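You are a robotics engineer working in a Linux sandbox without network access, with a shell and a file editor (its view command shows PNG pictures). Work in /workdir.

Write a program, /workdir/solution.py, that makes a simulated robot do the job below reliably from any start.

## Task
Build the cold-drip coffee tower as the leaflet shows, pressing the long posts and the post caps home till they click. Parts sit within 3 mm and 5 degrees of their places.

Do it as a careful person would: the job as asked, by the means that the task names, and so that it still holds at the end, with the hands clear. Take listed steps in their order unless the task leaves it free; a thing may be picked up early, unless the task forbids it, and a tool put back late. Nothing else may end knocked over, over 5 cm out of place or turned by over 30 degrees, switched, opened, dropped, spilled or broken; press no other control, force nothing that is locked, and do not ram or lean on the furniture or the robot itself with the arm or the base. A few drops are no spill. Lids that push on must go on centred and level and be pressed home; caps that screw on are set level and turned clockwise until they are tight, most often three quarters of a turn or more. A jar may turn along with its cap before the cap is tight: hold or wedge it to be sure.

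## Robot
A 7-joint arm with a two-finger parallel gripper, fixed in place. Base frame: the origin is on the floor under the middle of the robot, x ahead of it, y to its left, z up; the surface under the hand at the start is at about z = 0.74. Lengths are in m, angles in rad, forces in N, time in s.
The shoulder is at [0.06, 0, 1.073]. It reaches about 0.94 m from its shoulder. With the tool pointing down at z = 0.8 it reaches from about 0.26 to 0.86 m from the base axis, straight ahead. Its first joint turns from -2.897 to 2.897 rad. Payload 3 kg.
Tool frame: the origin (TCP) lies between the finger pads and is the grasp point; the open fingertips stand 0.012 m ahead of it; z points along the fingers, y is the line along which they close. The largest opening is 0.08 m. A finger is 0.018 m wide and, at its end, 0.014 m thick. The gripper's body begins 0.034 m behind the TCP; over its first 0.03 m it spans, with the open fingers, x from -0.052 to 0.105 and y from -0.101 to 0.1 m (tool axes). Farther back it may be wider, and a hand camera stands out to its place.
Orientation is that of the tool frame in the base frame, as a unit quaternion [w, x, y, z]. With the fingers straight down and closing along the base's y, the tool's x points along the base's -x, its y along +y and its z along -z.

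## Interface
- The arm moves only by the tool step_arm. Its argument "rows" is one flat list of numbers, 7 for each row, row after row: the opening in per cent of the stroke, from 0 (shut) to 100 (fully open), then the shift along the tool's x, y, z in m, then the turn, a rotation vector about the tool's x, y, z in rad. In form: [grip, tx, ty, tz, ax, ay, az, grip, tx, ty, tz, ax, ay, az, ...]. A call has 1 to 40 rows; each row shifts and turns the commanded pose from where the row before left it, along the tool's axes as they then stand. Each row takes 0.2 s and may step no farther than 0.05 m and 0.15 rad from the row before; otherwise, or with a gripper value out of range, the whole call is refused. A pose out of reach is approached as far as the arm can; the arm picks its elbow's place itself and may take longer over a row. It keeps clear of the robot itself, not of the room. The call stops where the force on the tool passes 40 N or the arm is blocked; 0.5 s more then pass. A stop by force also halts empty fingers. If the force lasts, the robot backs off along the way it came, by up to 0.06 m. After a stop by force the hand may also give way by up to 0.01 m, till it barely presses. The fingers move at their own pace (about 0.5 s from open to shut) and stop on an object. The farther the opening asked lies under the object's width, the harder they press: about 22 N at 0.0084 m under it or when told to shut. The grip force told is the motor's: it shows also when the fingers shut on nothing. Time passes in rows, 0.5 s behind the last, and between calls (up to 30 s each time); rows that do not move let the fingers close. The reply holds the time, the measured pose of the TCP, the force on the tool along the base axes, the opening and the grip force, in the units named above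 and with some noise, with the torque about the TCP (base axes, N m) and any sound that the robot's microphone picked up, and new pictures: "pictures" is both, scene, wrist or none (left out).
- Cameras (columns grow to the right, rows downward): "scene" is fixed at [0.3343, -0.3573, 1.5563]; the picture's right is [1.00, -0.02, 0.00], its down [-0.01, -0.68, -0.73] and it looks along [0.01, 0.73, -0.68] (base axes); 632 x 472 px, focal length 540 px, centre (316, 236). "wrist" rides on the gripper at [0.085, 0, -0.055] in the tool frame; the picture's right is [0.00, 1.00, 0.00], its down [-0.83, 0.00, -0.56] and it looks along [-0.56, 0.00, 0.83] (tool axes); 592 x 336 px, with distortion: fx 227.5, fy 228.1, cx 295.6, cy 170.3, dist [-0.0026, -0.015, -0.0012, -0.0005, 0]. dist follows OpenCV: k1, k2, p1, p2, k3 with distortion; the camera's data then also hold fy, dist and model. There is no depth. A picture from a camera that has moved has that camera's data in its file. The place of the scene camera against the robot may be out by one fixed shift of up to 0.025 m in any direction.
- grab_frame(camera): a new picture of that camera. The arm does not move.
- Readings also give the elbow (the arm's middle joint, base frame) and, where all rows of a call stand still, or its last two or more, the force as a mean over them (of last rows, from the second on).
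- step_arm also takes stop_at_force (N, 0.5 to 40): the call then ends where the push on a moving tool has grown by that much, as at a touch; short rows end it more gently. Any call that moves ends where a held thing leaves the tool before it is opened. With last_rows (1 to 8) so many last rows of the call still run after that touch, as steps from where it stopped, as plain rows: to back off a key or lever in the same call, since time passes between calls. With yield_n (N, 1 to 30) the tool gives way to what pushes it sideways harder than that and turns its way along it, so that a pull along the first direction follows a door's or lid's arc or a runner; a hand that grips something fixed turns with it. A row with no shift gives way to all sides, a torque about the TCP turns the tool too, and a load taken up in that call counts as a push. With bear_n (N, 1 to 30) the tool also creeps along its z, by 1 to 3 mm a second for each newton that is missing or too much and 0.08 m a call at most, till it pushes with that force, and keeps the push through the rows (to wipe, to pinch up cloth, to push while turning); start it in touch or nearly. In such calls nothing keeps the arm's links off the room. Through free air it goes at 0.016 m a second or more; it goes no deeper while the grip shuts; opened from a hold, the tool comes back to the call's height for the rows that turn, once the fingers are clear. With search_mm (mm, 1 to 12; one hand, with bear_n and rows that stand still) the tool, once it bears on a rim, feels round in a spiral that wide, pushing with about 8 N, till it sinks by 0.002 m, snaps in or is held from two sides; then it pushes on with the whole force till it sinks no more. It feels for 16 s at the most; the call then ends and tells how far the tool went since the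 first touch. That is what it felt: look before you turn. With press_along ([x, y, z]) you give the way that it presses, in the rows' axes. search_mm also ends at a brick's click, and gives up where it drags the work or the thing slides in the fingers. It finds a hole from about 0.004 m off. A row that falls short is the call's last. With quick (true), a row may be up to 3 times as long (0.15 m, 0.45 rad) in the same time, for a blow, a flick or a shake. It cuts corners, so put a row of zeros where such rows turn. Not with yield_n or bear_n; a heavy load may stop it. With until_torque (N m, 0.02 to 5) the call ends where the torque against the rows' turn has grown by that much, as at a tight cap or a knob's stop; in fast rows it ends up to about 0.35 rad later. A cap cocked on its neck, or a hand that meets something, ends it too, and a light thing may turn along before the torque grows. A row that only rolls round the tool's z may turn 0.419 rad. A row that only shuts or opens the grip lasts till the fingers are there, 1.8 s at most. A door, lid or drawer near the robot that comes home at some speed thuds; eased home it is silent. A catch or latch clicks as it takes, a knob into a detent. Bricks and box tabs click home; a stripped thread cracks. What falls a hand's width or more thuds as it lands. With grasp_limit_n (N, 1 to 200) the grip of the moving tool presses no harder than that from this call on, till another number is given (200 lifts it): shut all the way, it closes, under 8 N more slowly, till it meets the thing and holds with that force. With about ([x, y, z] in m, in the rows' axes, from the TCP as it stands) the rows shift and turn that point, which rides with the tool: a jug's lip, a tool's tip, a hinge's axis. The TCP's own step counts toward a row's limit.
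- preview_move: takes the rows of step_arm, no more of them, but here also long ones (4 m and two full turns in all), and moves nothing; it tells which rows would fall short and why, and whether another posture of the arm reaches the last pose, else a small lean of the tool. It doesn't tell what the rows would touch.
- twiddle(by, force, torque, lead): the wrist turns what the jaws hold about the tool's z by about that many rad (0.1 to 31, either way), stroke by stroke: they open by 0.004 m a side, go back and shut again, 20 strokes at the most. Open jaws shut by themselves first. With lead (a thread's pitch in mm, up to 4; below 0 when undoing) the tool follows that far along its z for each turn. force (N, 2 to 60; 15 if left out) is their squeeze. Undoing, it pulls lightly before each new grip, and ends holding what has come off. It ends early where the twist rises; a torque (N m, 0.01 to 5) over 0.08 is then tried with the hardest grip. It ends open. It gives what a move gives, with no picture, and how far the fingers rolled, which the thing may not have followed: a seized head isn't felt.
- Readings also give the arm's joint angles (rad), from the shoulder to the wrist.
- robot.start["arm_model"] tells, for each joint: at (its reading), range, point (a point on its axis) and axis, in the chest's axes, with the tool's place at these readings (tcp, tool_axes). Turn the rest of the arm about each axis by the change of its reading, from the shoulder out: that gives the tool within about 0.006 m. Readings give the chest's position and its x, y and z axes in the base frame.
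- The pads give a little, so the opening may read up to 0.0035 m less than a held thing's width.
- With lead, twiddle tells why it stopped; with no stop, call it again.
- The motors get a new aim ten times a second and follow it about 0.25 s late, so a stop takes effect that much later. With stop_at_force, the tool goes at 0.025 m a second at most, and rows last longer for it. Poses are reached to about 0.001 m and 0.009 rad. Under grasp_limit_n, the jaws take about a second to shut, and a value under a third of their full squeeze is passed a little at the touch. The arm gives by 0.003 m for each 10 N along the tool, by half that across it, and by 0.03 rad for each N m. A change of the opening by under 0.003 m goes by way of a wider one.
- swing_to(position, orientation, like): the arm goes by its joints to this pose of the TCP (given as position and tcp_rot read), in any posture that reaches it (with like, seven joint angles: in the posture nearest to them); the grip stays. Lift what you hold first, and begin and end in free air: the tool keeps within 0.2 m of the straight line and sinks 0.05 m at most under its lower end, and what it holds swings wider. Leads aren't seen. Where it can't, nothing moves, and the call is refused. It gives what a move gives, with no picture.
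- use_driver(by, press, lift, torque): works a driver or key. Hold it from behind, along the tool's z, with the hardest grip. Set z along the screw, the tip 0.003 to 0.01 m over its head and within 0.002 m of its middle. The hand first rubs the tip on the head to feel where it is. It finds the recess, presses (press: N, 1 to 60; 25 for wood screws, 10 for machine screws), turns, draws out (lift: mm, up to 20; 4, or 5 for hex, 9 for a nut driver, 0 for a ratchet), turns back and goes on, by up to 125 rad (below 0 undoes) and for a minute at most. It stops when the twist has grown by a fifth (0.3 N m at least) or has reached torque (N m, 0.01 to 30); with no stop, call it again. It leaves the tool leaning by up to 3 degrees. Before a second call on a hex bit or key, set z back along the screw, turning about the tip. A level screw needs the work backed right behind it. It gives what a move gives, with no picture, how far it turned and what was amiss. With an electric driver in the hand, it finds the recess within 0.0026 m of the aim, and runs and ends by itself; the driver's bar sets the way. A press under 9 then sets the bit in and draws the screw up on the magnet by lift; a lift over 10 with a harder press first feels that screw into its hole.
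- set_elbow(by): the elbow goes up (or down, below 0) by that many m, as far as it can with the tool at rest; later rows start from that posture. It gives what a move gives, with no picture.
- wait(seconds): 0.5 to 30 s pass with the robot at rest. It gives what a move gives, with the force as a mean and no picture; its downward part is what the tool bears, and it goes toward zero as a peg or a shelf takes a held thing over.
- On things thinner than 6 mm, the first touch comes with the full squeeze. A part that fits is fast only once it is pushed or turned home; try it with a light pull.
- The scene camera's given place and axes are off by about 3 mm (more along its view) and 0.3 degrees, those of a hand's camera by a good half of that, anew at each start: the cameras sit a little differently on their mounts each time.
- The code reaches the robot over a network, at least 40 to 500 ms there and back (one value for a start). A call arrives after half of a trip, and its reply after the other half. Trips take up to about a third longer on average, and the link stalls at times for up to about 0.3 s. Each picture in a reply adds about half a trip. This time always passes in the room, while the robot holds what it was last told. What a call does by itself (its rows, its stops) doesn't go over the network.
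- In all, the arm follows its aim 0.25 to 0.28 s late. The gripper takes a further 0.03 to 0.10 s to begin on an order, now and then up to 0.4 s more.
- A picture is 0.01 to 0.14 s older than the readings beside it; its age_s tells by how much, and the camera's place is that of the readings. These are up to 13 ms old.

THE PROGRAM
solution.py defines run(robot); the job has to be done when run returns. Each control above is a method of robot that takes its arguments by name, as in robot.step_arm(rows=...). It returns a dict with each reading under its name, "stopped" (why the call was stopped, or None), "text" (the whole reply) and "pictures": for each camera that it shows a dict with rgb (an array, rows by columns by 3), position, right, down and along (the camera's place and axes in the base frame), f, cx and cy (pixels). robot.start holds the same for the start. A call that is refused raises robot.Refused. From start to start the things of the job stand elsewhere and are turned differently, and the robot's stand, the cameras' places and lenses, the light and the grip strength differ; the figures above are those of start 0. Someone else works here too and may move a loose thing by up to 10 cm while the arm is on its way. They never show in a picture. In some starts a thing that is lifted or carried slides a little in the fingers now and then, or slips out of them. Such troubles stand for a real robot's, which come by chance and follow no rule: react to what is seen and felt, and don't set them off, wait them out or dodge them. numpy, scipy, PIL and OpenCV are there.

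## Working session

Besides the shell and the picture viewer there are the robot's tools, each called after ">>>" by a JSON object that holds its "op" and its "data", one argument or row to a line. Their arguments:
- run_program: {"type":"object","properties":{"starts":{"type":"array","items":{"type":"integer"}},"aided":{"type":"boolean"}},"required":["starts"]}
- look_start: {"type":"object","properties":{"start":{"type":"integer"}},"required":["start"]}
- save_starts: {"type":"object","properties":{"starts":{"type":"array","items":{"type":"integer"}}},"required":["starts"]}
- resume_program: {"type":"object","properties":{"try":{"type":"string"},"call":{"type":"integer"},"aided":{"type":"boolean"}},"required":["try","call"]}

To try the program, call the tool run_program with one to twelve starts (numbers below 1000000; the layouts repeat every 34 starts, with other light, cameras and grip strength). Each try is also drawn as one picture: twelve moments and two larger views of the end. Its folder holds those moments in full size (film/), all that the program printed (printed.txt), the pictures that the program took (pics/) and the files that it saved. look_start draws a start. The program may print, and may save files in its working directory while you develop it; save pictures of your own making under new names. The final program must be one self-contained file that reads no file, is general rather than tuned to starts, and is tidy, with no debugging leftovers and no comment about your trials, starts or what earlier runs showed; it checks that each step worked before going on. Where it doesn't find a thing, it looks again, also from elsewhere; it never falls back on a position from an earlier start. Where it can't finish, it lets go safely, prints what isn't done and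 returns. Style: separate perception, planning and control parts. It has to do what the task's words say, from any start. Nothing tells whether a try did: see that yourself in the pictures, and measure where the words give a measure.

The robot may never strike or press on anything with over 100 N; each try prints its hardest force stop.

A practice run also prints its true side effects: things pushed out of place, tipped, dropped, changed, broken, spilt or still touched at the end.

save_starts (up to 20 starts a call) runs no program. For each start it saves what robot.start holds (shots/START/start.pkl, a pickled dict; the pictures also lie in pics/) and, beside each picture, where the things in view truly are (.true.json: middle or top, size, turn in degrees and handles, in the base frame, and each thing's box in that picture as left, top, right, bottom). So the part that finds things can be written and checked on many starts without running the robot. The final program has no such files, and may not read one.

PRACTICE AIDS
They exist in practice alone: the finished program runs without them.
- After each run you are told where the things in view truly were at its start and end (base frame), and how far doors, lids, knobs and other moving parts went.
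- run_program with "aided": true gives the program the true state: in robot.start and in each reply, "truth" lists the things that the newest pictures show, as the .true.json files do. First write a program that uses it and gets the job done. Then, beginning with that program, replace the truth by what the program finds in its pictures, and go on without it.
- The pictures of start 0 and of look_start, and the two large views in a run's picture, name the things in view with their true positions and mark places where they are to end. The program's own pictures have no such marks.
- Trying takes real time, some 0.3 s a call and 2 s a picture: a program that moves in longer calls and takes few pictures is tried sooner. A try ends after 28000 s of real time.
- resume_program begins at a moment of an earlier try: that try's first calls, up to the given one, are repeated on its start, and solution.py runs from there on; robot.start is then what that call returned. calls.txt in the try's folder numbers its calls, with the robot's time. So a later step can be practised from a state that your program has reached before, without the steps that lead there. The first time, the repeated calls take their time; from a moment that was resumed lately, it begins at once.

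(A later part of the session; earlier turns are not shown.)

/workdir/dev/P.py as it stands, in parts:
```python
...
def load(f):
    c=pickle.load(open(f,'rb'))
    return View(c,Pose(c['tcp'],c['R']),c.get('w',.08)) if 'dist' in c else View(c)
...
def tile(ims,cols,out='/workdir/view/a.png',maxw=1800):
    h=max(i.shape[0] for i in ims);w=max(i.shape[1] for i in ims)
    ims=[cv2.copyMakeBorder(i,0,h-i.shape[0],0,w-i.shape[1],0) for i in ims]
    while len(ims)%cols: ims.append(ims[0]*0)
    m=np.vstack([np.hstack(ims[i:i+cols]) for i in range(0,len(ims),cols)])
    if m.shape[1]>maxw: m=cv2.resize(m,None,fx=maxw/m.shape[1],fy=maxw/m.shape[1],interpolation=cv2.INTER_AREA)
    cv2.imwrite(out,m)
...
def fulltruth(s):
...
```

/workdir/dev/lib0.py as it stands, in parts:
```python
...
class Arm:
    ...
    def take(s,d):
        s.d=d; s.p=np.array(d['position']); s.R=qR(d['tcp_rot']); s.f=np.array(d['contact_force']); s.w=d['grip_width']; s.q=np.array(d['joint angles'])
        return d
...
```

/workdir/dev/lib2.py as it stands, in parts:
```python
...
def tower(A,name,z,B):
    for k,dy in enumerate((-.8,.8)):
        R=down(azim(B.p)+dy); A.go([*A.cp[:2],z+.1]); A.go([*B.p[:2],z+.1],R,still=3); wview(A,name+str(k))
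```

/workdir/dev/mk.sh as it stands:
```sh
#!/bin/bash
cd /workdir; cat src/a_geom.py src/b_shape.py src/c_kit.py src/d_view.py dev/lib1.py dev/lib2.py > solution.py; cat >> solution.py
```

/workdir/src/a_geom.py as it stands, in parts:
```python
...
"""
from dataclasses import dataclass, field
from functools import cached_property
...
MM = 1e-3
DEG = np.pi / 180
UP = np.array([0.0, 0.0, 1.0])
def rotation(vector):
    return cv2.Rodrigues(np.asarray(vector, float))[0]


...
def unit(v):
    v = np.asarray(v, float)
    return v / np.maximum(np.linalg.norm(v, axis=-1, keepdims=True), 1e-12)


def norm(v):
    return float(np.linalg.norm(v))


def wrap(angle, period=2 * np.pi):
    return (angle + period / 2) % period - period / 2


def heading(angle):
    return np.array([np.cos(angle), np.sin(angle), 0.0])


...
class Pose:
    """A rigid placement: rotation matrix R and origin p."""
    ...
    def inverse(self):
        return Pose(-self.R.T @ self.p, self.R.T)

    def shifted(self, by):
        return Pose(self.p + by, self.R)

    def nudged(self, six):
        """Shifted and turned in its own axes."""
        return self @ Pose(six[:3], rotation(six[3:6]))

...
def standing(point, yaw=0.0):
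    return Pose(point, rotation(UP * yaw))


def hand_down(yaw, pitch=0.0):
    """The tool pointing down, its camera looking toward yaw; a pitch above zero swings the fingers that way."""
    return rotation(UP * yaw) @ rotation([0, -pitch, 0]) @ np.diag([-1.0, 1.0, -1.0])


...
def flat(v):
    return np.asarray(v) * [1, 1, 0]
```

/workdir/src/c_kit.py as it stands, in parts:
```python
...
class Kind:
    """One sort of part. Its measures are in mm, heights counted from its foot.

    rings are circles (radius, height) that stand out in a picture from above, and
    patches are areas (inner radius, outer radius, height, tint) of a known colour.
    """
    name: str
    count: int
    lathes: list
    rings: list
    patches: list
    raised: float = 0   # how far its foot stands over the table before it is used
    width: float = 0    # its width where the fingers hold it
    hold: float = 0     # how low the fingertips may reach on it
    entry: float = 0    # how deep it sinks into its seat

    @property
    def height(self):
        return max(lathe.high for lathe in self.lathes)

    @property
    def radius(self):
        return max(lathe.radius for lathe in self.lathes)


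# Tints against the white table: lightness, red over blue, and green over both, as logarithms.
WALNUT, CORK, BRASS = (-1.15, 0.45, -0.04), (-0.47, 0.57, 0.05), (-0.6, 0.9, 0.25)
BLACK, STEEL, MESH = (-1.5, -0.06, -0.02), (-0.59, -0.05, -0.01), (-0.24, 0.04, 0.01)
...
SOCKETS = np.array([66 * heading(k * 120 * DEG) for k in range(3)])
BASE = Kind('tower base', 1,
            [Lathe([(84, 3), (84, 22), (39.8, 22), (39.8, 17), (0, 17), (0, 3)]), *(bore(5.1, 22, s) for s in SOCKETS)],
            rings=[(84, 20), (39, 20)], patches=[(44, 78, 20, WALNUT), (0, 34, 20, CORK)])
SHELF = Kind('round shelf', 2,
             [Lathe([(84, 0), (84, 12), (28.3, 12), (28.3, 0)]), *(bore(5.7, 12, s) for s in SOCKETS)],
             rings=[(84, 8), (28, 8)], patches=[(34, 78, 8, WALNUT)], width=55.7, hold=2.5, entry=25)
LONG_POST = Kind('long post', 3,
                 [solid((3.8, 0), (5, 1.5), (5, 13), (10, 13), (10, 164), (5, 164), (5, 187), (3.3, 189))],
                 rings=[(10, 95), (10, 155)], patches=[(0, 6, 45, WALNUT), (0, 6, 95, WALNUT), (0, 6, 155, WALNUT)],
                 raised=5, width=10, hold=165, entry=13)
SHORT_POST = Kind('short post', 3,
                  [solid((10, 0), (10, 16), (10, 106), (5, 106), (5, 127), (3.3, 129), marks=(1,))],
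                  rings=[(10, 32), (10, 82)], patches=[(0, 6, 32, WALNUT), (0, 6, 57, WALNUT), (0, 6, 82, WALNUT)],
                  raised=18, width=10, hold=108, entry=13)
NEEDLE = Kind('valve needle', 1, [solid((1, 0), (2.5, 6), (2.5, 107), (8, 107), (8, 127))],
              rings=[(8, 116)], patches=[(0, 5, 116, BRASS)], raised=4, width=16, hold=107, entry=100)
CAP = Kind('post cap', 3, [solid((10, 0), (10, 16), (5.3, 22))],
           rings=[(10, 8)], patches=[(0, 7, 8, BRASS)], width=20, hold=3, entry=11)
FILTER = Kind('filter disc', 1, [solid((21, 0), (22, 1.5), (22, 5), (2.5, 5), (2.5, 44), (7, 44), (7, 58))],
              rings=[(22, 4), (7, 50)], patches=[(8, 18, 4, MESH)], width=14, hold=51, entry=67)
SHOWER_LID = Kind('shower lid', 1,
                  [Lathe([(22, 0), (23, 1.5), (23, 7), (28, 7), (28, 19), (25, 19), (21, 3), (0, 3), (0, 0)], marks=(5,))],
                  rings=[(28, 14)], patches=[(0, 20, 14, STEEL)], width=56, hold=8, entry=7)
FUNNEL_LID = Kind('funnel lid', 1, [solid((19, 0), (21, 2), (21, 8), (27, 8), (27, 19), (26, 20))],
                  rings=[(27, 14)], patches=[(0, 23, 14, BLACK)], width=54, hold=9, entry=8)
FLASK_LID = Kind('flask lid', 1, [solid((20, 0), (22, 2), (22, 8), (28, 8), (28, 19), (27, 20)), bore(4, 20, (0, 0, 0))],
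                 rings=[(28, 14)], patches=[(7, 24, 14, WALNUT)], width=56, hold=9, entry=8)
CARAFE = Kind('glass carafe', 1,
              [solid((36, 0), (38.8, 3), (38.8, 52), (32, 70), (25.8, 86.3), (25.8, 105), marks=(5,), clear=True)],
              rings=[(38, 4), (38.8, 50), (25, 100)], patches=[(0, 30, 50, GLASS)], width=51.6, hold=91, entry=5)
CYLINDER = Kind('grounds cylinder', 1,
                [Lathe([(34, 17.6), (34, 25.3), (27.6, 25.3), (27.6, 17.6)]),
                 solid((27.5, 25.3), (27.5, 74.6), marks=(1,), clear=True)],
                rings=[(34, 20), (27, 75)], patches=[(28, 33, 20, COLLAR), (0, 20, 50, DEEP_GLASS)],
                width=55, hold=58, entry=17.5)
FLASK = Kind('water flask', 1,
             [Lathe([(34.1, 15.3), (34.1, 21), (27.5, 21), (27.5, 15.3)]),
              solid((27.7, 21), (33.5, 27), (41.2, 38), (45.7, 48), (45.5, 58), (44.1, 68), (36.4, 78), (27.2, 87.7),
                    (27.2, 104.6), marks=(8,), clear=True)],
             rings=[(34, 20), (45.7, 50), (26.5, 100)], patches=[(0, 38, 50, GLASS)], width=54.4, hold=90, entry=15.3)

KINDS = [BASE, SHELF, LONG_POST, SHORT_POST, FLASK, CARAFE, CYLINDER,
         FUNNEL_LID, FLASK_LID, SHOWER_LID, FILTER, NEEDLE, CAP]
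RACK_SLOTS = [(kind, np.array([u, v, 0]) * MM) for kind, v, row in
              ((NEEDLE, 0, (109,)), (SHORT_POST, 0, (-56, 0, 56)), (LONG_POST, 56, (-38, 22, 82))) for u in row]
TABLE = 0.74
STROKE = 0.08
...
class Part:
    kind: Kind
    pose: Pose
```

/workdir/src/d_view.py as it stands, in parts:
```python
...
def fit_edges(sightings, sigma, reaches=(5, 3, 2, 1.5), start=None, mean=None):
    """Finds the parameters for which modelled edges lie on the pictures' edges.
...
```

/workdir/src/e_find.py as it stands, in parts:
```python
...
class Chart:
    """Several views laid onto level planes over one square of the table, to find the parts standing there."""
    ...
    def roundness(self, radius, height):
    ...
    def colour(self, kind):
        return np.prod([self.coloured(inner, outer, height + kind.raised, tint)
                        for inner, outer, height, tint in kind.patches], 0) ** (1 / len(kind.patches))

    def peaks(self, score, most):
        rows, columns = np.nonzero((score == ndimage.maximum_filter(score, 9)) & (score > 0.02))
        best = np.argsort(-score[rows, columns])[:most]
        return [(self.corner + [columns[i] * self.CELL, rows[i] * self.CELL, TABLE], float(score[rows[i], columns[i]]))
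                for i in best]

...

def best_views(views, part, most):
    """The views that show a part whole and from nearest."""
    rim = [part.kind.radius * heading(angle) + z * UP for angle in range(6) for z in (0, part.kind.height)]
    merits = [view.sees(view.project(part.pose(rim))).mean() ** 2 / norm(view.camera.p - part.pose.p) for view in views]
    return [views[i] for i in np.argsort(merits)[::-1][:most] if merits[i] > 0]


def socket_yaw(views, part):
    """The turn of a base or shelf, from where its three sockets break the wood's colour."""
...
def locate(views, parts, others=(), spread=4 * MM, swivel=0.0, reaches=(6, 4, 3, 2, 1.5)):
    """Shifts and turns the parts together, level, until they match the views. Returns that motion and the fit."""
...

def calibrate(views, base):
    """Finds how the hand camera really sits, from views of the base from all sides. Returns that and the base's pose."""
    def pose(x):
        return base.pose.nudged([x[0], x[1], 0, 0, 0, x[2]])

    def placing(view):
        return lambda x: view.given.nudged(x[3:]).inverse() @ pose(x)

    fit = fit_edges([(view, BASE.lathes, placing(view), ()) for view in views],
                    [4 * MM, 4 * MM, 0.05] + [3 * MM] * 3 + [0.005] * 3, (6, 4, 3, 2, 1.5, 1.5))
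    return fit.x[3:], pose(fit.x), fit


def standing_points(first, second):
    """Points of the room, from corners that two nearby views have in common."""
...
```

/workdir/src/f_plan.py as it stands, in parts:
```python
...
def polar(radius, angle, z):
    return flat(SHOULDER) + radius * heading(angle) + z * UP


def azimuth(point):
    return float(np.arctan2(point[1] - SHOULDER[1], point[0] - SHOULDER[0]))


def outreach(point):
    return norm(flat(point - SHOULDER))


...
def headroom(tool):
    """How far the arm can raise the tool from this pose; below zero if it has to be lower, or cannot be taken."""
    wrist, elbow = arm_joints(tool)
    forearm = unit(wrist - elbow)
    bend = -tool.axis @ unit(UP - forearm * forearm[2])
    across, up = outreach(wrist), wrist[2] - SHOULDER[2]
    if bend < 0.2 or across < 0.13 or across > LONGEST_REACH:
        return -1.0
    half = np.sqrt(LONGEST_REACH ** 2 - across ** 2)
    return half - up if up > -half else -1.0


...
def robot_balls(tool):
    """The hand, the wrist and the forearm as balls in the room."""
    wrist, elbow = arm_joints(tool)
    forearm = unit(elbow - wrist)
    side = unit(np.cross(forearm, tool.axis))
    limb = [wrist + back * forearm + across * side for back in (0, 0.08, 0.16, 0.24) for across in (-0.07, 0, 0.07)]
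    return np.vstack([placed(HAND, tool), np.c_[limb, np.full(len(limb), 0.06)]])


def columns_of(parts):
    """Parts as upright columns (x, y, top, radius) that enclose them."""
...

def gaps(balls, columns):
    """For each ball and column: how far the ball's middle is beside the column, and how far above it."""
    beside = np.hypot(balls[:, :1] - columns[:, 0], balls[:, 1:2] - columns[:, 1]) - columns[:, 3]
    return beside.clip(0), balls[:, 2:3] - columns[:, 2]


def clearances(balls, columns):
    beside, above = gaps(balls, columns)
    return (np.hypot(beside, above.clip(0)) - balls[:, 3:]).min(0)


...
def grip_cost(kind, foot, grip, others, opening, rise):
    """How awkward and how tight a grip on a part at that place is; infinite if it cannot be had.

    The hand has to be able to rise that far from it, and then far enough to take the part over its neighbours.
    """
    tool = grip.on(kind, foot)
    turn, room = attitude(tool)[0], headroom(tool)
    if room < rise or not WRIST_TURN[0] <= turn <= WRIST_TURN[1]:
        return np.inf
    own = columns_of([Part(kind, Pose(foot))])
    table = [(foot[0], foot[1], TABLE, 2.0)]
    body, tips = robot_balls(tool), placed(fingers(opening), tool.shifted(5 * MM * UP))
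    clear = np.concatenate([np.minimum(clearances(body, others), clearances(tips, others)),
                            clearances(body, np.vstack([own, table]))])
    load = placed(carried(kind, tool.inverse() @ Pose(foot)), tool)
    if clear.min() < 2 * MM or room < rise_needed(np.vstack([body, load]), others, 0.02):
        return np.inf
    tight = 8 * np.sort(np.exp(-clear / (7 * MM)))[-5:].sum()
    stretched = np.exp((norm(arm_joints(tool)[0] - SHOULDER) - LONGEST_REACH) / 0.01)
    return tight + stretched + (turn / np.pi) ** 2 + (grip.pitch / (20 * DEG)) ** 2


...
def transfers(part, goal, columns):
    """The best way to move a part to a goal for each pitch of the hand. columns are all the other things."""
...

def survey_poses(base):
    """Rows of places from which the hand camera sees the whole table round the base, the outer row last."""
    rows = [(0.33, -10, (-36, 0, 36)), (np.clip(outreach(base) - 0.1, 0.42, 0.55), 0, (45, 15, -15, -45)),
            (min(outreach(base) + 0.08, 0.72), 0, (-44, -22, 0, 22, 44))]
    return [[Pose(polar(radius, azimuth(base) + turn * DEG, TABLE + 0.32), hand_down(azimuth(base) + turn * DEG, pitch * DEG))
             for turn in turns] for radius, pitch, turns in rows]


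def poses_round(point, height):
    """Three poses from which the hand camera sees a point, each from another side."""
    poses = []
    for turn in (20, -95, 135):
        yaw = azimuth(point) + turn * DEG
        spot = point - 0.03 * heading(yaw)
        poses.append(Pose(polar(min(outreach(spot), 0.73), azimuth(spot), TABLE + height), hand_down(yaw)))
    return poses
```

View /workdir/view/a.png

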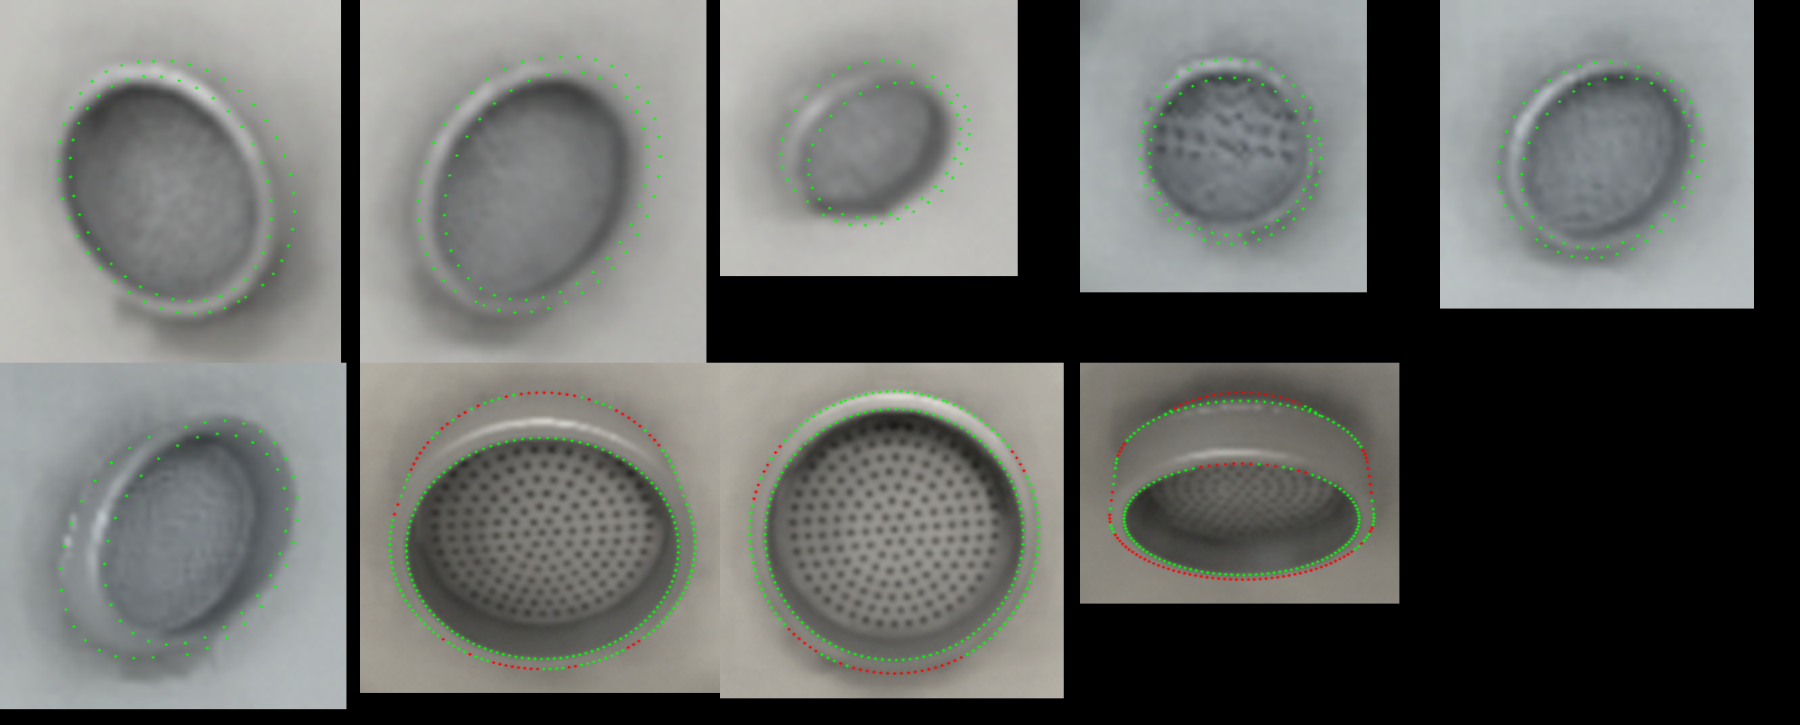

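```bash
cd /workdir; python - <<'E'
s=open('src/e_find.py').read()
a=s.index('    def peaks(self'); b=s.index('def best_views')
s=s[:a]+'''    def point(self, row, column):
        return self.corner + [column * self.CELL, row * self.CELL, TABLE]

    def guesses(self, kind, most):
        """The likeliest places of a kind on the table, the best first, each with its share of the usual score."""
        shape = np.mean([self.roundness(radius, height) for radius, height in kind.rings], 0)
        score = shape * self.colour(kind) / kind.usual
        rows, columns = np.nonzero((score == ndimage.maximum_filter(score, 9)) & (score > 0.3))
        best = np.argsort(-score[rows, columns])[:most]
        return [(self.point(rows[i], columns[i]), float(score[rows[i], columns[i]])) for i in best]

    def rack_guesses(self, slots, most):
        """The likeliest poses of a rack in which these slots (kind, place in the rack) are filled."""
        maps = {kind: np.sqrt(self.colour(kind)) for kind in {kind for kind, _ in slots}}
        guesses = []
        for yaw in np.arange(0, 360, 2) * DEG:
            cells = np.round(standing((0, 0, 0), yaw)([place for _, place in slots]) / self.CELL).astype(int)
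            score = sum(np.roll(maps[kind], (-y, -x), (0, 1)) for (kind, _), (x, y, _) in zip(slots, cells))
            guesses.append((score.max(), standing(self.point(*np.unravel_index(score.argmax(), score.shape)), yaw)))
        scores = np.array([score for score, _ in guesses])
        best = np.argsort(-scores * (scores == ndimage.maximum_filter1d(scores, 9, mode='wrap')))[:most]
        return [guesses[i][1] for i in best]


'''+s[b:]
a=s.index('def calibrate')
s=s[:a]+'''def overlaps(part, others):
    return any(norm(flat(part.pose.p - other.pose.p)) < part.kind.radius + other.kind.radius - 6 * MM for other in others)


def identify(chart, wanted, known):
    """As many of the wanted kinds as can be found standing on the table, apart from the parts already known."""
    candidates = []
    for kind in dict.fromkeys(wanted):
        for point, score in chart.guesses(kind, wanted.count(kind) + 8):
            part = Part(kind, standing(point))
            views = best_views(chart.views, part, 4)
            if views and not overlaps(part, known):
                turns = kind in (BASE, SHELF)
                part.pose = standing(point, socket_yaw(views, part) if turns else 0.0)
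                motion, fit = locate(views, [part], known, swivel=0.05 * turns, reaches=(3, 2, 1.5))
                if fit.support > 0.55:
                    candidates.append((fit.support + 0.3 * min(score, 1), Part(kind, motion @ part.pose)))
    found = []
    for merit, part in sorted(candidates, key=lambda candidate: -candidate[0]):
        taken = sum(other.kind is part.kind for other in found)
        if merit > 0.85 and taken < wanted.count(part.kind) and not overlaps(part, found):
            found.append(part)
    return found


def identify_rack(chart, slots, known):
    """The parts that stand in these slots of the rack; none if the rack is not found."""
    best, support = [], 0.6
    for rack in chart.rack_guesses(slots, 3):
        parts = [Part(kind, rack @ Pose(place + kind.raised * MM * UP), (kind, place)) for kind, place in slots]
        views = best_views(chart.views, parts[len(parts) // 2], 4)
        if views and not any(overlaps(part, known) for part in parts):
            motion, fit = locate(views, parts, known, swivel=0.04, reaches=(4, 3, 2, 1.5))
            if fit.support > support:
                best, support = [Part(part.kind, motion @ part.pose, part.slot) for part in parts], fit.support
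    return best


def locate_in_hand(view, kind, grasp, slack=1.0):
    """Where a held part is in the tool's axes, starting from the grasp last known. Returns that and the fit."""
    tool = view.camera.inverse() @ view.tool
    about = rotation_frame = Pose(R=grasp.R)

    def moved(x):
        return about @ Pose(x[:3], rotation(x[3:])) @ rotation_frame.inverse() @ grasp

    sigma = np.array([2 * MM, 2 * MM, 2 * MM, 0.015, 0.015, 0.02 if kind is SHELF else 1e-6]) * slack
    reaches = (8, 5, 3, 2, 1.5) if slack <= 1 else (20, 14, 10, 7, 5, 3, 2, 1.5)
    fit = fit_edges([(view, kind.lathes, lambda x: tool @ moved(x), ())], sigma, reaches)
    return moved(fit.x), fit


'''+s[a:]
s+='''

def clutter_in(pairs, parts):
    """Whatever else stands up from the table, such as the leaflet, as thin columns (x, y, top, radius)."""
    points = np.vstack([standing_points(*pair) for pair in pairs])
    keep = (points[:, 2] > TABLE + 0.02) & (points[:, 2] < TABLE + 0.3)
    for part in parts:
        keep &= np.hypot(*(points - part.pose.p)[:, :2].T) > part.kind.radius + 0.025
    points = points[keep]
    points = points[(np.linalg.norm(points[:, None] - points, axis=2) < 0.03).sum(1) > 4]
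    points = points[np.argsort(-points[:, 2])]
    points = points[np.unique(np.round(points[:, :2] / 0.02), axis=0, return_index=True)[1]]
    return np.c_[points, np.full(len(points), 0.012)]
'''
s=s.replace("    about = rotation_frame = Pose(R=grasp.R)\n","    axes = Pose(R=grasp.R)\n").replace("return about @ Pose(x[:3], rotation(x[3:])) @ rotation_frame.inverse() @ grasp","return axes.nudged(x) @ axes.inverse() @ grasp")
open('src/e_find.py','w').write(s)

s=open('src/c_kit.py').read()
s=s.replace("""    rings: list
    patches: list
""","""    patches: list
    rings: list = ()
    usual: float = 0    # the score that its rings and patches usually reach
""")
s=s.replace("rings=[(84, 20), (39, 20)], ","rings=[(84, 20), (39, 20)], usual=0.55, ").replace("rings=[(84, 8), (28, 8)], ","rings=[(84, 8), (28, 8)], usual=0.68, ")
s=s.replace("rings=[(10, 95), (10, 155)], ","").replace("rings=[(10, 32), (10, 82)], ","").replace("rings=[(8, 116)], ","")
s=s.replace("rings=[(10, 8)], ","rings=[(10, 8)], usual=0.25, ").replace("rings=[(22, 4), (7, 50)], ","rings=[(22, 4), (7, 50)], usual=0.26, ")
s=s.replace("rings=[(28, 14)], patches=[(0, 20, 14, STEEL)]","rings=[(24.5, 20)], usual=0.55, patches=[(0, 20, 14, STEEL)]")
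s=s.replace("rings=[(27, 14)], ","rings=[(27, 14)], usual=0.65, ").replace("rings=[(28, 14)], ","rings=[(28, 14)], usual=0.62, ")
s=s.replace("(25, 100)], ","(25, 100)], usual=0.35, ").replace("(27, 75)], ","(27, 75)], usual=0.33, ").replace("(26.5, 100)], ","(26.5, 100)], usual=0.26, ")
s=s.replace("hold=107, entry=100","hold=109, entry=107")
s=s.replace("(0, 6, 45, WALNUT), (0, 6, 95, WALNUT), (0, 6, 155, WALNUT)","(0, 5, 45, WALNUT), (0, 5, 95, WALNUT), (0, 5, 155, WALNUT)").replace("(0, 6, 32, WALNUT), (0, 6, 57, WALNUT), (0, 6, 82, WALNUT)","(0, 5, 32, WALNUT), (0, 5, 82, WALNUT)")
s=s.replace("(-1.15, 0.45, -0.04)","(-1.22, 0.47, -0.04)")
s=s.replace("""    kind: Kind
    pose: Pose
""","""    kind: Kind
    pose: Pose          # of its foot
    slot: tuple = None  # its place in the rack, while it stands there


@dataclass
class Step:
    \"\"\"One line of the leaflet: a kind goes on the part that guides it, its foot that many mm over the table.\"\"\"
    kind: Kind
    guide: Kind
    height: float
    socket: bool = False
    clicks: bool = False


LEAFLET = [*[Step(LONG_POST, BASE, 9.5, socket=True, clicks=True)] * 3,
           Step(CARAFE, BASE, 17.4),
           Step(FUNNEL_LID, CARAFE, 114.4),
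           Step(SHELF, LONG_POST, 172),
           Step(CYLINDER, SHELF, 166.5),
           Step(FILTER, CYLINDER, 174),
           Step(SHOWER_LID, CYLINDER, 234.5),
           *[Step(SHORT_POST, SHELF, 184, socket=True)] * 3,
           Step(SHELF, SHORT_POST, 290),
           *[Step(CAP, SHELF, 302, socket=True, clicks=True)] * 3,
           Step(FLASK, SHELF, 286.7),
           Step(FLASK_LID, FLASK, 383.3),
           Step(NEEDLE, FLASK_LID, 296.3)]
""")
open('src/c_kit.py','w').write(s)
E
cat > dev/det.py <<'E'
import sys,time,glob; sys.path.insert(0,'/workdir/dev')
from P import *
ims=[]
for run in sys.argv[1:]:
    s=int(run.split('start')[1]); T=fulltruth(s); vs=[load(f) for f in sorted(glob.glob(f'runs/{run}/sv*.pkl'))]; cs=[load(f) for f in sorted(glob.glob(f'runs/{run}/cal*.pkl'))]
    tw=[load(f) for f in sorted(glob.glob(f'runs/{run}/tw*.pkl'))]
    t=time.time(); b=T['tower base'][0]
    B,=identify(Chart(cs,b.p,.2),[BASE],[])
    corr,B.pose,f=calibrate(best_views(cs+vs,B,7),B)
    for v in vs+cs+tw: v.camera=v.given.nudged(corr)
    C=Chart(vs+cs,b.p,.7)
    rack=identify_rack(C,RACK_SLOTS,[B])
    parts=identify(C,[k for k in KINDS if not k.raised and k is not BASE for _ in range(k.count)],[B]+rack)
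    print(run,len(rack),len(parts),' '.join('%s:%.1f'%(p.kind.name[:2]+p.kind.name[-1],min(norm(flat(p.pose.p-Q.p)) for Q in T[p.kind.name])*1e3) for p in rack+parts),'%.0fs'%(time.time()-t))
    if tw:
        cl=clutter_in(list(zip(vs[-5:],tw)),[B]+rack+parts); im=np.zeros((700,700,3),'uint8'); q=lambda p:(int(350+(p[0]-b.p[0])*500),int(350-(p[1]-b.p[1])*500))
        for p in [B]+rack+parts: cv2.circle(im,q(p.pose.p),int(p.kind.radius*500),(255,255,255),1)
        for c in cl: cv2.circle(im,q(c),5,tuple(int(x) for x in cv2.applyColorMap(np.uint8([[(c[2]-.74)/.3*255]]),cv2.COLORMAP_JET)[0,0]),-1)
        ims.append(im); print(len(cl))
if ims: tile(ims,2)
E
(python dev/det.py 019_start10 019_start15 018_start5 > /tmp/a.txt 2>&1 &  python dev/det.py 018_start19 018_start21 018_start31 018_start0 018_start4 018_start12 > /tmp/b.txt 2>&1; wait); cat /tmp/a.txt /tmp/b.txt
```

```text
Traceback (most recent call last):
  File "/workdir/dev/det.py", line 8, in <module>
    B,=identify(Chart(cs,b.p,.2),[BASE],[])
    ^^
ValueError: not enough values to unpack (expected 1, got 0)
018_start19 7 12 vae:0.4 sht:1.8 sht:1.3 sht:0.8 lot:1.6 lot:1.1 lot:0.5 rof:0.9 pop:491.1 fld:1.5 rof:0.7 pop:0.7 fud:0.9 grr:0.9 pop:55.0 wak:1.2 gle:1.2 fic:1.5 shd:0.4 24s
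018_start21 7 12 vae:1.1 sht:1.8 sht:1.5 sht:1.2 lot:1.4 lot:1.0 lot:0.7 rof:2.1 rof:1.3 fud:2.0 pop:1.7 pop:243.1 pop:418.9 fld:1.3 grr:1.3 gle:1.4 wak:1.2 shd:1.3 fic:1.5 18s
018_start31 7 11 vae:0.8 sht:0.8 sht:0.8 sht:0.8 lot:0.8 lot:0.8 lot:0.8 pop:163.4 rof:0.5 pop:0.9 fud:1.3 rof:1.8 fld:2.0 pop:286.0 wak:0.7 gle:1.2 fic:1.9 shd:2.1 14s
018_start0 7 12 vae:0.9 sht:1.5 sht:1.2 sht:1.0 lot:1.2 lot:0.9 lot:0.7 rof:1.2 pop:0.8 fud:0.8 rof:1.7 pop:206.4 pop:402.8 grr:0.9 fld:1.4 shd:2.7 wak:1.2 fic:1.3 gle:0.2 15s
018_start4 7 12 vae:1.0 sht:1.4 sht:1.2 sht:1.1 lot:1.3 lot:1.2 lot:1.0 fud:1.3 rof:1.0 pop:283.9 pop:1.5 pop:271.4 rof:1.5 fld:1.3 grr:1.7 gle:0.9 wak:1.8 fic:1.7 shd:1.0 15s
018_start12 7 12 vae:1.7 sht:1.7 sht:1.7 sht:1.7 lot:1.8 lot:1.8 lot:1.8 pop:356.9 rof:1.1 pop:1.4 fud:1.2 rof:1.7 fld:1.1 pop:76.5 wak:1.2 gle:1.7 grr:0.8 fic:1.3 shd:2.3 15s
```

View /workdir/view/a.png

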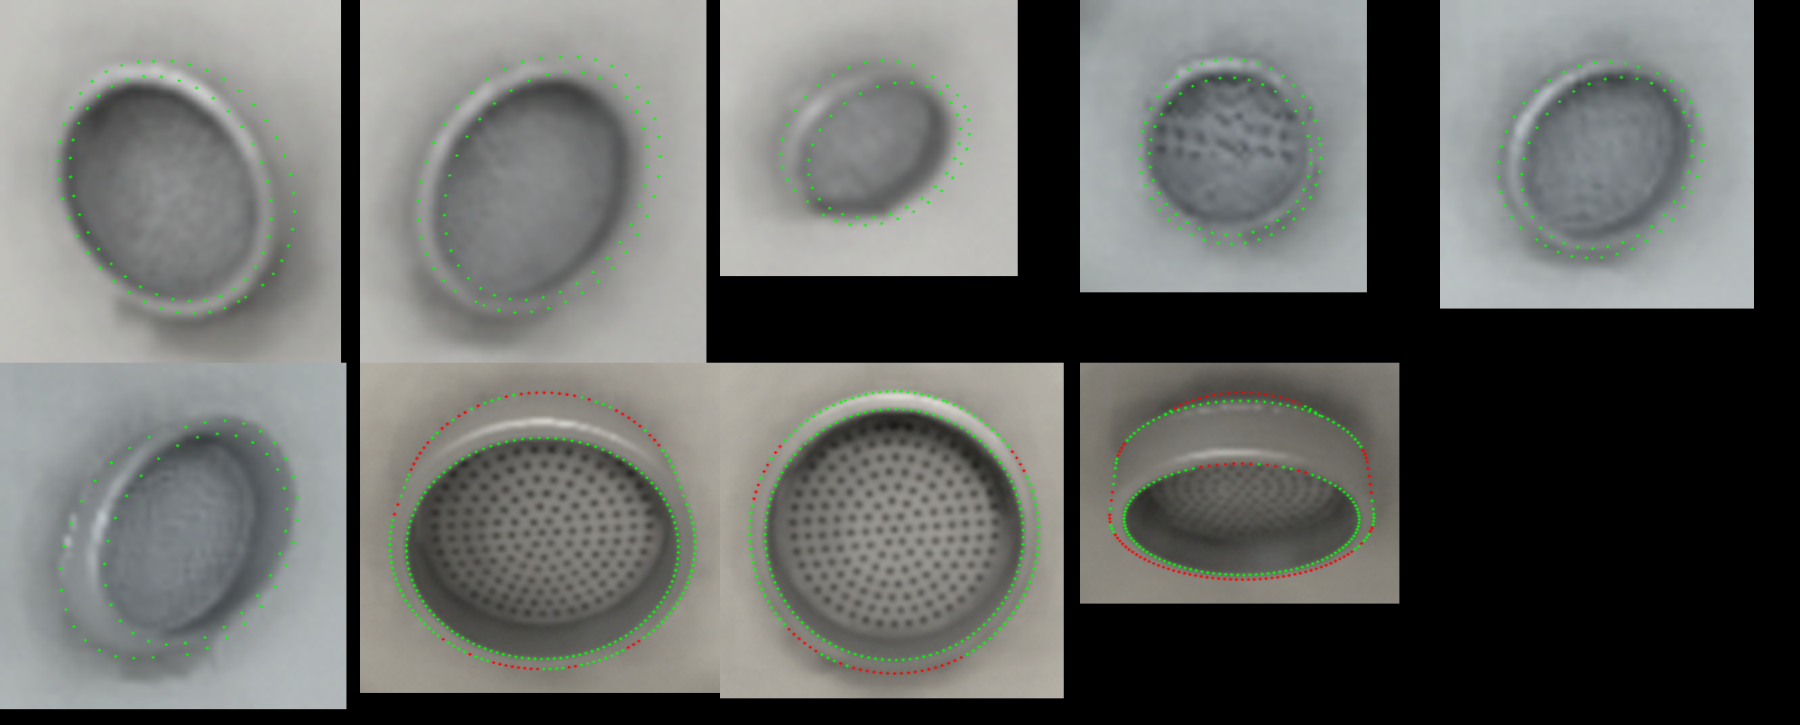

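```bash
cd /workdir; python - <<'E'
s=open('dev/det.py').read()
s=s.replace("B,=identify(Chart(cs,b.p,.2),[BASE],[])","B=Part(BASE,standing(Chart(cs,b.p,.2).guesses(BASE,1)[0][0])); B.pose=standing(B.pose.p,socket_yaw(cs,B))")
open('dev/det.py','w').write(s)
E
python dev/det.py 019_start10 019_start15 018_start5
```

```text
019_start10 7 12 vae:1.0 sht:1.0 sht:1.0 sht:1.0 lot:1.1 lot:1.1 lot:1.1 pop:0.9 pop:122.2 fld:0.4 fud:1.7 rof:1.2 rof:1.3 pop:168.8 gle:1.1 grr:0.9 fic:1.2 wak:0.5 shd:1.3 34s
120
019_start15 7 12 vae:1.4 sht:0.9 sht:1.0 sht:1.2 lot:1.3 lot:1.4 lot:1.6 fld:1.2 pop:1.8 fud:2.0 rof:1.0 rof:1.8 pop:213.7 pop:58.9 grr:1.3 fic:1.4 wak:1.5 gle:1.7 shd:1.8 15s
99
018_start5 7 12 vae:0.9 sht:1.0 sht:1.0 sht:0.9 lot:0.9 lot:0.8 lot:0.7 pop:0.9 rof:1.4 rof:1.4 fud:0.8 pop:144.5 pop:415.0 fld:1.0 grr:1.1 wak:0.6 fic:1.4 shd:0.9 gle:0.7 15s
```

View /workdir/view/a.png

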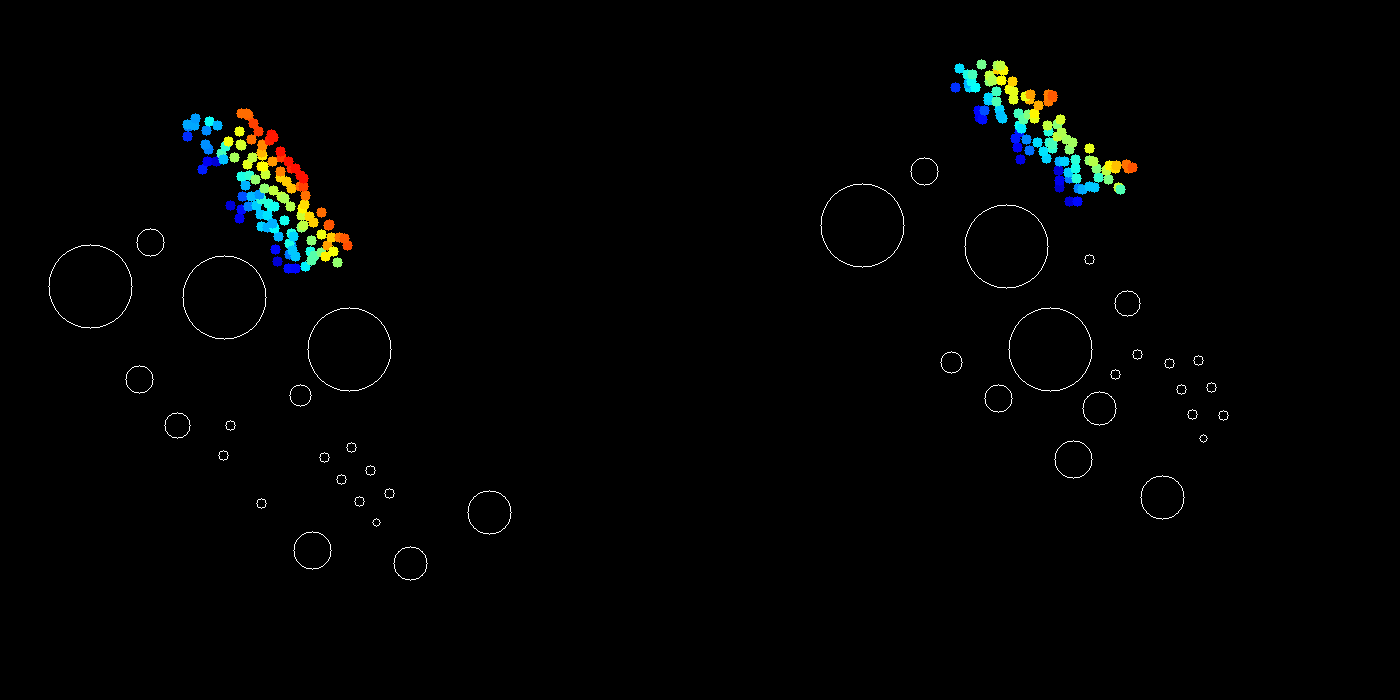

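```bash
cd /workdir; df -h . | tail -1; ls runs/019_start10/pics | head -6; python - <<'E'
s=open('src/e_find.py').read()
a=s.index('def identify_rack'); b=s.index('def locate_in_hand')
s=s[:a]+'''def identify_rack(chart, slots, known):
    """The pose of the rack with these slots filled, or None."""
    best, support = None, 0.6
    for rack in chart.rack_guesses(slots, 3):
        parts = racked(rack, slots)
        views = best_views(chart.views, parts[len(parts) // 2], 4)
        if views and not any(overlaps(part, known) for part in parts):
            motion, fit = locate(views, parts, known, swivel=0.04, reaches=(4, 3, 2, 1.5))
            if fit.support > support:
                best, support = motion @ rack, fit.support
    return best


'''+s[b:]
s=s.replace("(kind, place in the rack) are filled","(kind, u, v) are filled").replace("{kind for kind, _ in slots}","{kind for kind, _, _ in slots}")
s=s.replace("standing((0, 0, 0), yaw)([place for _, place in slots]) / self.CELL","standing((0, 0, 0), yaw)([(u, v, 0) for _, u, v in slots]) * MM / self.CELL").replace("for (kind, _), (x, y, _) in zip","for (kind, _, _), (x, y, _) in zip")
s+='''

class Bench:
    """What is known to stand on the table: the loose parts, the tower from its base up, and other things."""

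    def __init__(self):
        self.loose, self.tower = [], []
        self.rack = None
        self.clutter = np.zeros((0, 4))
        self.spots = []

    @property
    def parts(self):
        return self.tower + self.loose

    def missing(self):
        return [kind for kind in KINDS for _ in range(kind.count - sum(part.kind is kind for part in self.parts))]

    def take_in(self, chart, slots):
        """Adds the missing parts that the chart shows. slots are those of the rack that should be filled."""
        if any(kind.raised for kind in self.missing()) and slots:
            others = [part for part in self.loose if not part.slot]
            rack = identify_rack(chart, slots, self.tower + others)
            if rack:
                self.rack, self.loose = rack, others + racked(rack, slots)
        self.loose += identify(chart, [kind for kind in self.missing() if not kind.raised], self.parts)

    def move_tower(self, motion):
        for part in self.tower:
            part.pose = motion @ part.pose
'''
open('src/e_find.py','w').write(s)

s=open('src/c_kit.py').read()
a=s.index('RACK_SLOTS'); b=s.index('TABLE = 0.74')
s=s[:a]+'''RACK_SLOTS = [(LONG_POST, -38, 56), (LONG_POST, 22, 56), (LONG_POST, 82, 56),
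              (SHORT_POST, -56, 0), (SHORT_POST, 0, 0), (SHORT_POST, 56, 0), (NEEDLE, 109, 0)]
RACK_TOP = np.array([(u, v, 18) for u in np.linspace(-60, 115, 8) for v in (-6, 27, 60)])
'''+s[b:]
s=s.replace('''

@dataclass
class Step:''','''

def racked(rack, slots):
    return [Part(kind, rack @ Pose(np.array([u, v, kind.raised]) * MM), (kind, u, v)) for kind, u, v in slots]


@dataclass
class Step:''')
s=s.replace("    clicks: bool = False\n","    clicks: bool = False\n    drop: float = 0     # how far over its seat the fingertips reach the rim of the guide\n").replace("Step(FILTER, CYLINDER, 174)","Step(FILTER, CYLINDER, 174, drop=16.5)")
open('src/c_kit.py','w').write(s)

s=open('src/f_plan.py').read()
s=s.replace('''def gaps(balls''','''def obstacles(bench, without=None):
    """Everything on the table as columns."""
    columns = [columns_of([part for part in bench.parts if part is not without]), bench.clutter]
    if bench.rack:
        columns.append(np.c_[bench.rack(RACK_TOP * MM), np.full(len(RACK_TOP), 22 * MM)])
    return np.vstack(columns)


def gaps(balls''')
s=s.replace('''def survey_poses(base):''','''def seats(step, tower):
    """The free places in the tower for the part of this step, the farthest first."""
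    guides = [part.pose for part in tower if part.kind is step.guide]
    yaw = tower[0].pose.yaw
    if step.kind is SHELF:
        places = [np.mean([post.p for post in guides], 0)]
        yaw += np.mean([wrap(np.arctan2(*(post.p - places[0])[1::-1]) - yaw, 120 * DEG) for post in guides])
    else:
        places = guides[-1](SOCKETS * MM) if step.socket else [guides[-1].p]
    poses = [standing(flat(place) + (TABLE + step.height * MM) * UP, yaw) for place in places]
    return sorted((pose for pose in poses if not any(part.kind is step.kind and norm(part.pose.p - pose.p) < 0.02
                                                     for part in tower)), key=lambda pose: -outreach(pose.p))


def best_transfer(part, goals, bench):
    columns = obstacles(bench, part)
    for goal in goals:
        ways = transfers(part, goal, columns)
        if ways:
            return min(ways, key=lambda way: way.cost)
    return None


def plan_step(step, bench):
    """How to do a step, or None. Parts near the tower go first, since it hinders the hand more as it grows."""
    goals = [goal.shifted(step.drop * MM * UP) for goal in seats(step, bench.tower)]
    parts = sorted((part for part in bench.loose if part.kind is step.kind),
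                   key=lambda part: norm(part.pose.p - bench.tower[0].pose.p))
    return next(filter(None, (best_transfer(part, goals, bench) for part in parts)), None)


def stranded(steps, bench):
    """The parts that the hand could not bring to the tower from where they stand when their turn comes."""
    future, found = copy(bench), []
    for step in steps:
        way = plan_step(step, future)
        part = way.part if way else next((part for part in future.loose if part.kind is step.kind), None)
        if part and not way:
            found.append(part)
        future.loose = [other for other in future.loose if other is not part]
        future.tower = future.tower + [Part(step.kind, seats(step, future.tower)[0])]
    return found


def free_spots(part, bench):
    """Clear places within easy reach, the best first. They lie between places where parts stood, so on the table."""
    columns = obstacles(bench, part)
    spots = [a + share * (b - a) for a in bench.spots for b in bench.spots for share in (0.2, 0.35, 0.5)]
    room = gaps(np.c_[spots, np.zeros(len(spots))], columns)[0].min(1) - part.kind.radius
    merit = [min(free, 0.06) - 0.2 * abs(outreach(spot) - 0.52) + min(norm(spot - bench.tower[0].pose.p), 0.28)
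             if free > 0.015 else -1 for spot, free in zip(spots, room)]
    best = []
    for i in np.argsort(merit)[::-1]:
        if merit[i] > 0 and len(best) < 6 and all(norm(spots[i] - pose.p) > 0.04 for pose in best):
            best.append(standing(spots[i], part.pose.yaw))
    return best


def within_reach(pose):
    """The pose, or one nearer to the robot if the arm cannot stretch that far."""
    while headroom(pose) < 0 and outreach(pose.p) > 0.5:
        pose = pose.shifted(-0.01 * heading(azimuth(pose.p)))
    return pose


def survey_poses(base, turned=0.0):''')
s=s.replace("hand_down(azimuth(base) + turn * DEG, pitch * DEG))\n","\n                  hand_down(azimuth(base) + turn * DEG + turned, pitch * DEG))\n").replace("TABLE + 0.32), \n","TABLE + 0.32),\n")
s=s.replace("""        spot = point - 0.03 * heading(yaw)
        poses.append(Pose(polar(min(outreach(spot), 0.73), azimuth(spot), TABLE + height), hand_down(yaw)))""","""        spot = point - 0.03 * heading(yaw)
        poses.append(Pose(polar(max(outreach(spot), 0.3), azimuth(spot), TABLE + height), hand_down(azimuth(spot) + turn * DEG)))""")
open('src/f_plan.py','w').write(s)
s=open('src/a_geom.py').read()
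s=s.replace("from dataclasses","from copy import copy\nfrom dataclasses")
open('src/a_geom.py','w').write(s)
E
cat > dev/plan.py <<'E'
import sys,time; sys.path.insert(0,'/workdir/dev')
from P import *
import os
def bench_of(s):
    f=f'/workdir/dev/bench/{s%34}.pkl'
    T=fulltruth(s); B=Bench(); b=T['tower base'][0]; B.tower=[Part(BASE,standing(b.p,b.yaw+90*DEG))]
    B.rack=standing(flat(T['short post'][1].p)+UP*TABLE,T['short post'][1].yaw); B.loose=racked(B.rack,RACK_SLOTS)
    for k in KINDS[1:]:
        if not k.raised: B.loose+=[Part(k,standing(P.p,P.yaw+90*DEG)) for P in T[k.name]]
    if os.path.exists(f):
        d=pickle.load(open(f,'rb')); B.clutter=d['clutter']; B.loose=[p for p in B.loose if p.kind is not CAP]+[Part(CAP,standing(p)) for n,p in d['parts'] if n=='post cap']
    B.spots=[flat(p.pose.p)+UP*TABLE for p in B.parts]
    return B
if __name__=='__main__':
  for s in map(int,sys.argv[1:]):
    B=bench_of(s); t=time.time(); o=[]
    for st in LEAFLET:
        w=plan_step(st,B); have=[p for p in B.loose if p.kind is st.kind]; n=st.kind.name[:3]+st.kind.name[-1]
        if have and not w:
            w2=best_transfer(have[0],free_spots(have[0],B),B); o.append(f'{n}:NONE(r{outreach(have[0].pose.p):.2f},d{norm(flat(have[0].pose.p-B.tower[0].pose.p)):.2f},{"stage %d"%(w2.take.pitch/DEG) if w2 else "stuck"})')
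        elif w and (w.take.pitch or w.cost>8): o.append(f'{n}:{w.take.pitch/DEG:.0f}/{w.cost:.0f}')
        if have: B.loose.remove(w.part if w else have[0])
        B.tower.append(Part(st.kind,seats(st,B.tower)[0]))
    print(s,'r%.2f'%outreach(B.tower[0].pose.p),' '.join(o),'%.0fs'%(time.time()-t),flush=True)
E
export OMP_NUM_THREADS=1; (python dev/plan.py $(seq 0 16) > /tmp/a.txt 2>&1 &  python dev/plan.py $(seq 17 33) > /tmp/b.txt 2>&1; wait); cat /tmp/a.txt /tmp/b.txt
```

```text
/dev/vda        252G  1.8G   80G   3% /
000_scene.json
000_scene.png
000_wrist.json
000_wrist.png
001_wrist.json
001_wrist.png
0 r0.56 glae:0/22 fund:0/20 flad:20/6 12s
1 r0.59 glae:0/22 fund:0/19 flad:10/3 10s
2 r0.67 lont:10/2 lont:10/2 glae:0/22 fund:0/19 flad:20/5 vale:10/7 12s
3 r0.64 glae:0/22 fund:0/20 11s
4 r0.48 glae:0/22 fund:NONE(r0.33,d0.24,stage -10) posp:NONE(r0.34,d0.15,stuck) 26s
5 r0.66 lont:10/2 lont:20/3 glae:NONE(r0.86,d0.23,stage 20) fund:0/19 flad:10/4 vale:10/7 16s
6 r0.53 glae:0/22 fund:0/19 flad:10/3 12s
7 r0.53 glae:0/22 fund:0/19 shot:-10/2 flad:-34/12 12s
8 r0.66 glae:0/22 fund:0/19 posp:27/16 flad:20/6 11s
9 r0.63 glae:0/22 fund:0/20 flad:20/5 11s
10 r0.77 lont:20/3 glae:0/22 fund:27/19 filc:20/7 shot:27/5 posp:20/10 watk:20/3 flad:10/4 vale:27/10 9s
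11 r0.56 glae:0/22 fund:NONE(r0.32,d0.31,stage -10) posp:20/9 flad:-10/3 11s
12 r0.49 glae:0/22 fund:0/19 filc:10/4 posp:NONE(r0.60,d0.12,stuck) flad:-10/4 18s
13 r0.61 glae:0/22 fund:0/20 11s
14 r0.60 glae:0/22 fund:0/19 flad:10/4 12s
15 r0.46 glae:0/22 fund:27/20 shod:NONE(r0.32,d0.14,stuck) posp:-27/16 21s
16 r0.73 glae:0/22 fund:0/19 shot:10/1 posp:10/7 vale:20/8 11s
17 r0.62 glae:0/22 fund:0/19 shot:10/4 posp:10/7 flad:20/6 11s
18 r0.53 glae:0/22 fund:0/20 flad:10/3 11s
19 r0.49 glae:0/22 fund:34/26 shod:-10/5 posp:-10/7 12s
20 r0.69 lont:10/2 glae:0/22 fund:0/19 posp:10/8 flad:10/4 vale:10/7 11s
21 r0.70 lont:10/2 lont:10/3 lont:20/3 glae:0/22 fund:0/19 shot:10/2 flad:10/3 vale:10/7 12s
22 r0.54 glae:0/22 fund:0/19 flad:20/6 11s
23 r0.54 glae:0/22 fund:0/19 gror:10/1 filc:-10/5 shot:-10/3 12s
24 r0.50 glae:0/22 fund:NONE(r0.31,d0.19,stage -10) flad:10/4 12s
25 r0.58 glae:0/23 fund:NONE(r0.74,d0.18,stage -10) shot:10/2 shot:-10/2 posp:20/14 flad:10/3 12s
26 r0.58 glae:0/22 fund:NONE(r0.32,d0.25,stage -10) 13s
27 r0.58 glae:0/22 fund:0/19 shot:10/2 flad:10/4 11s
28 r0.47 glae:0/22 fund:0/19 posp:-10/7 11s
29 r0.47 glae:0/22 fund:0/20 filc:10/6 posp:NONE(r0.63,d0.16,stuck) 20s
30 r0.47 glae:0/22 fund:NONE(r0.63,d0.16,stage -20) 13s
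31 r0.58 glae:0/22 fund:0/20 gror:34/9 shot:-10/4 shot:-10/1 flad:20/6 13s
32 r0.63 glae:0/22 fund:0/19 filc:-10/6 flad:20/6 13s
33 r0.60 glae:0/22 fund:0/19 flad:10/4 12s
```

```bash
cd /workdir; python - <<'E'
s=open('src/f_plan.py').read()
s=s.replace("""    forearm = unit(wrist - elbow)
    bend = -tool.axis @ unit(UP - forearm * forearm[2])
""","""    bend = np.cross(unit(wrist - elbow), tool.axis) @ heading(azimuth(wrist) + np.pi / 2)
""").replace("if bend < 0.2 or","if bend < -0.25 or")
s=s.replace("""    forearm = unit(elbow - wrist)
    side = unit(np.cross(forearm, tool.axis))
""","""    forearm, side = unit(elbow - wrist), heading(azimuth(wrist) + np.pi / 2)
""")
s=s.replace("""clearances(body, np.vstack([own, table]))])
""","""clearances(body, np.vstack([own, table]))]) - 10 * MM * abs(grip.pitch)
""")
open('src/f_plan.py','w').write(s)
E
export OMP_NUM_THREADS=1; (python dev/plan.py 4 5 8 10 11 12 15 19 > /tmp/a.txt 2>&1 &  python dev/plan.py 24 25 26 29 30 31 7 23 > /tmp/b.txt 2>&1; wait); cat /tmp/a.txt /tmp/b.txt
```

```text
4 r0.48 glae:0/22 fund:0/19 posp:0/9 12s
5 r0.66 lont:10/2 lont:20/4 glae:NONE(r0.86,d0.23,stage 20) fund:0/19 flad:10/5 vale:10/9 11s
8 r0.66 glae:0/22 fund:0/19 posp:20/26 flad:20/8 13s
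10 r0.77 lont:20/4 glae:0/22 fund:0/19 filc:10/10 shot:27/5 posp:20/14 watk:20/3 flad:10/4 vale:27/16 12s
11 r0.56 glae:0/22 fund:0/20 posp:20/15 12s
12 r0.49 glae:0/22 fund:0/19 filc:10/6 posp:NONE(r0.60,d0.12,stuck) flad:-10/5 21s
15 r0.46 glae:0/22 fund:NONE(r0.62,d0.18,stage -20) shod:10/5 posp:NONE(r0.57,d0.18,stuck) 22s
19 r0.49 glae:0/22 fund:0/19 12s
24 r0.50 glae:0/22 fund:0/19 flad:10/5 12s
25 r0.58 glae:0/23 fund:NONE(r0.74,d0.18,stage -10) shot:10/3 shot:-10/2 posp:20/22 flad:10/4 12s
26 r0.58 glae:0/22 fund:0/19 12s
29 r0.47 glae:0/22 fund:0/20 filc:10/7 posp:NONE(r0.63,d0.16,stuck) 20s
30 r0.47 glae:0/22 fund:NONE(r0.63,d0.16,stage -20) 12s
31 r0.58 glae:0/22 fund:0/20 gror:34/22 shot:-10/5 flad:20/8 14s
7 r0.53 glae:0/22 fund:0/19 shot:-10/2 flad:NONE(r0.87,d0.49,stage -34) 14s
23 r0.54 glae:0/22 fund:0/19 gror:10/1 filc:-10/7 shot:-10/3 13s
```

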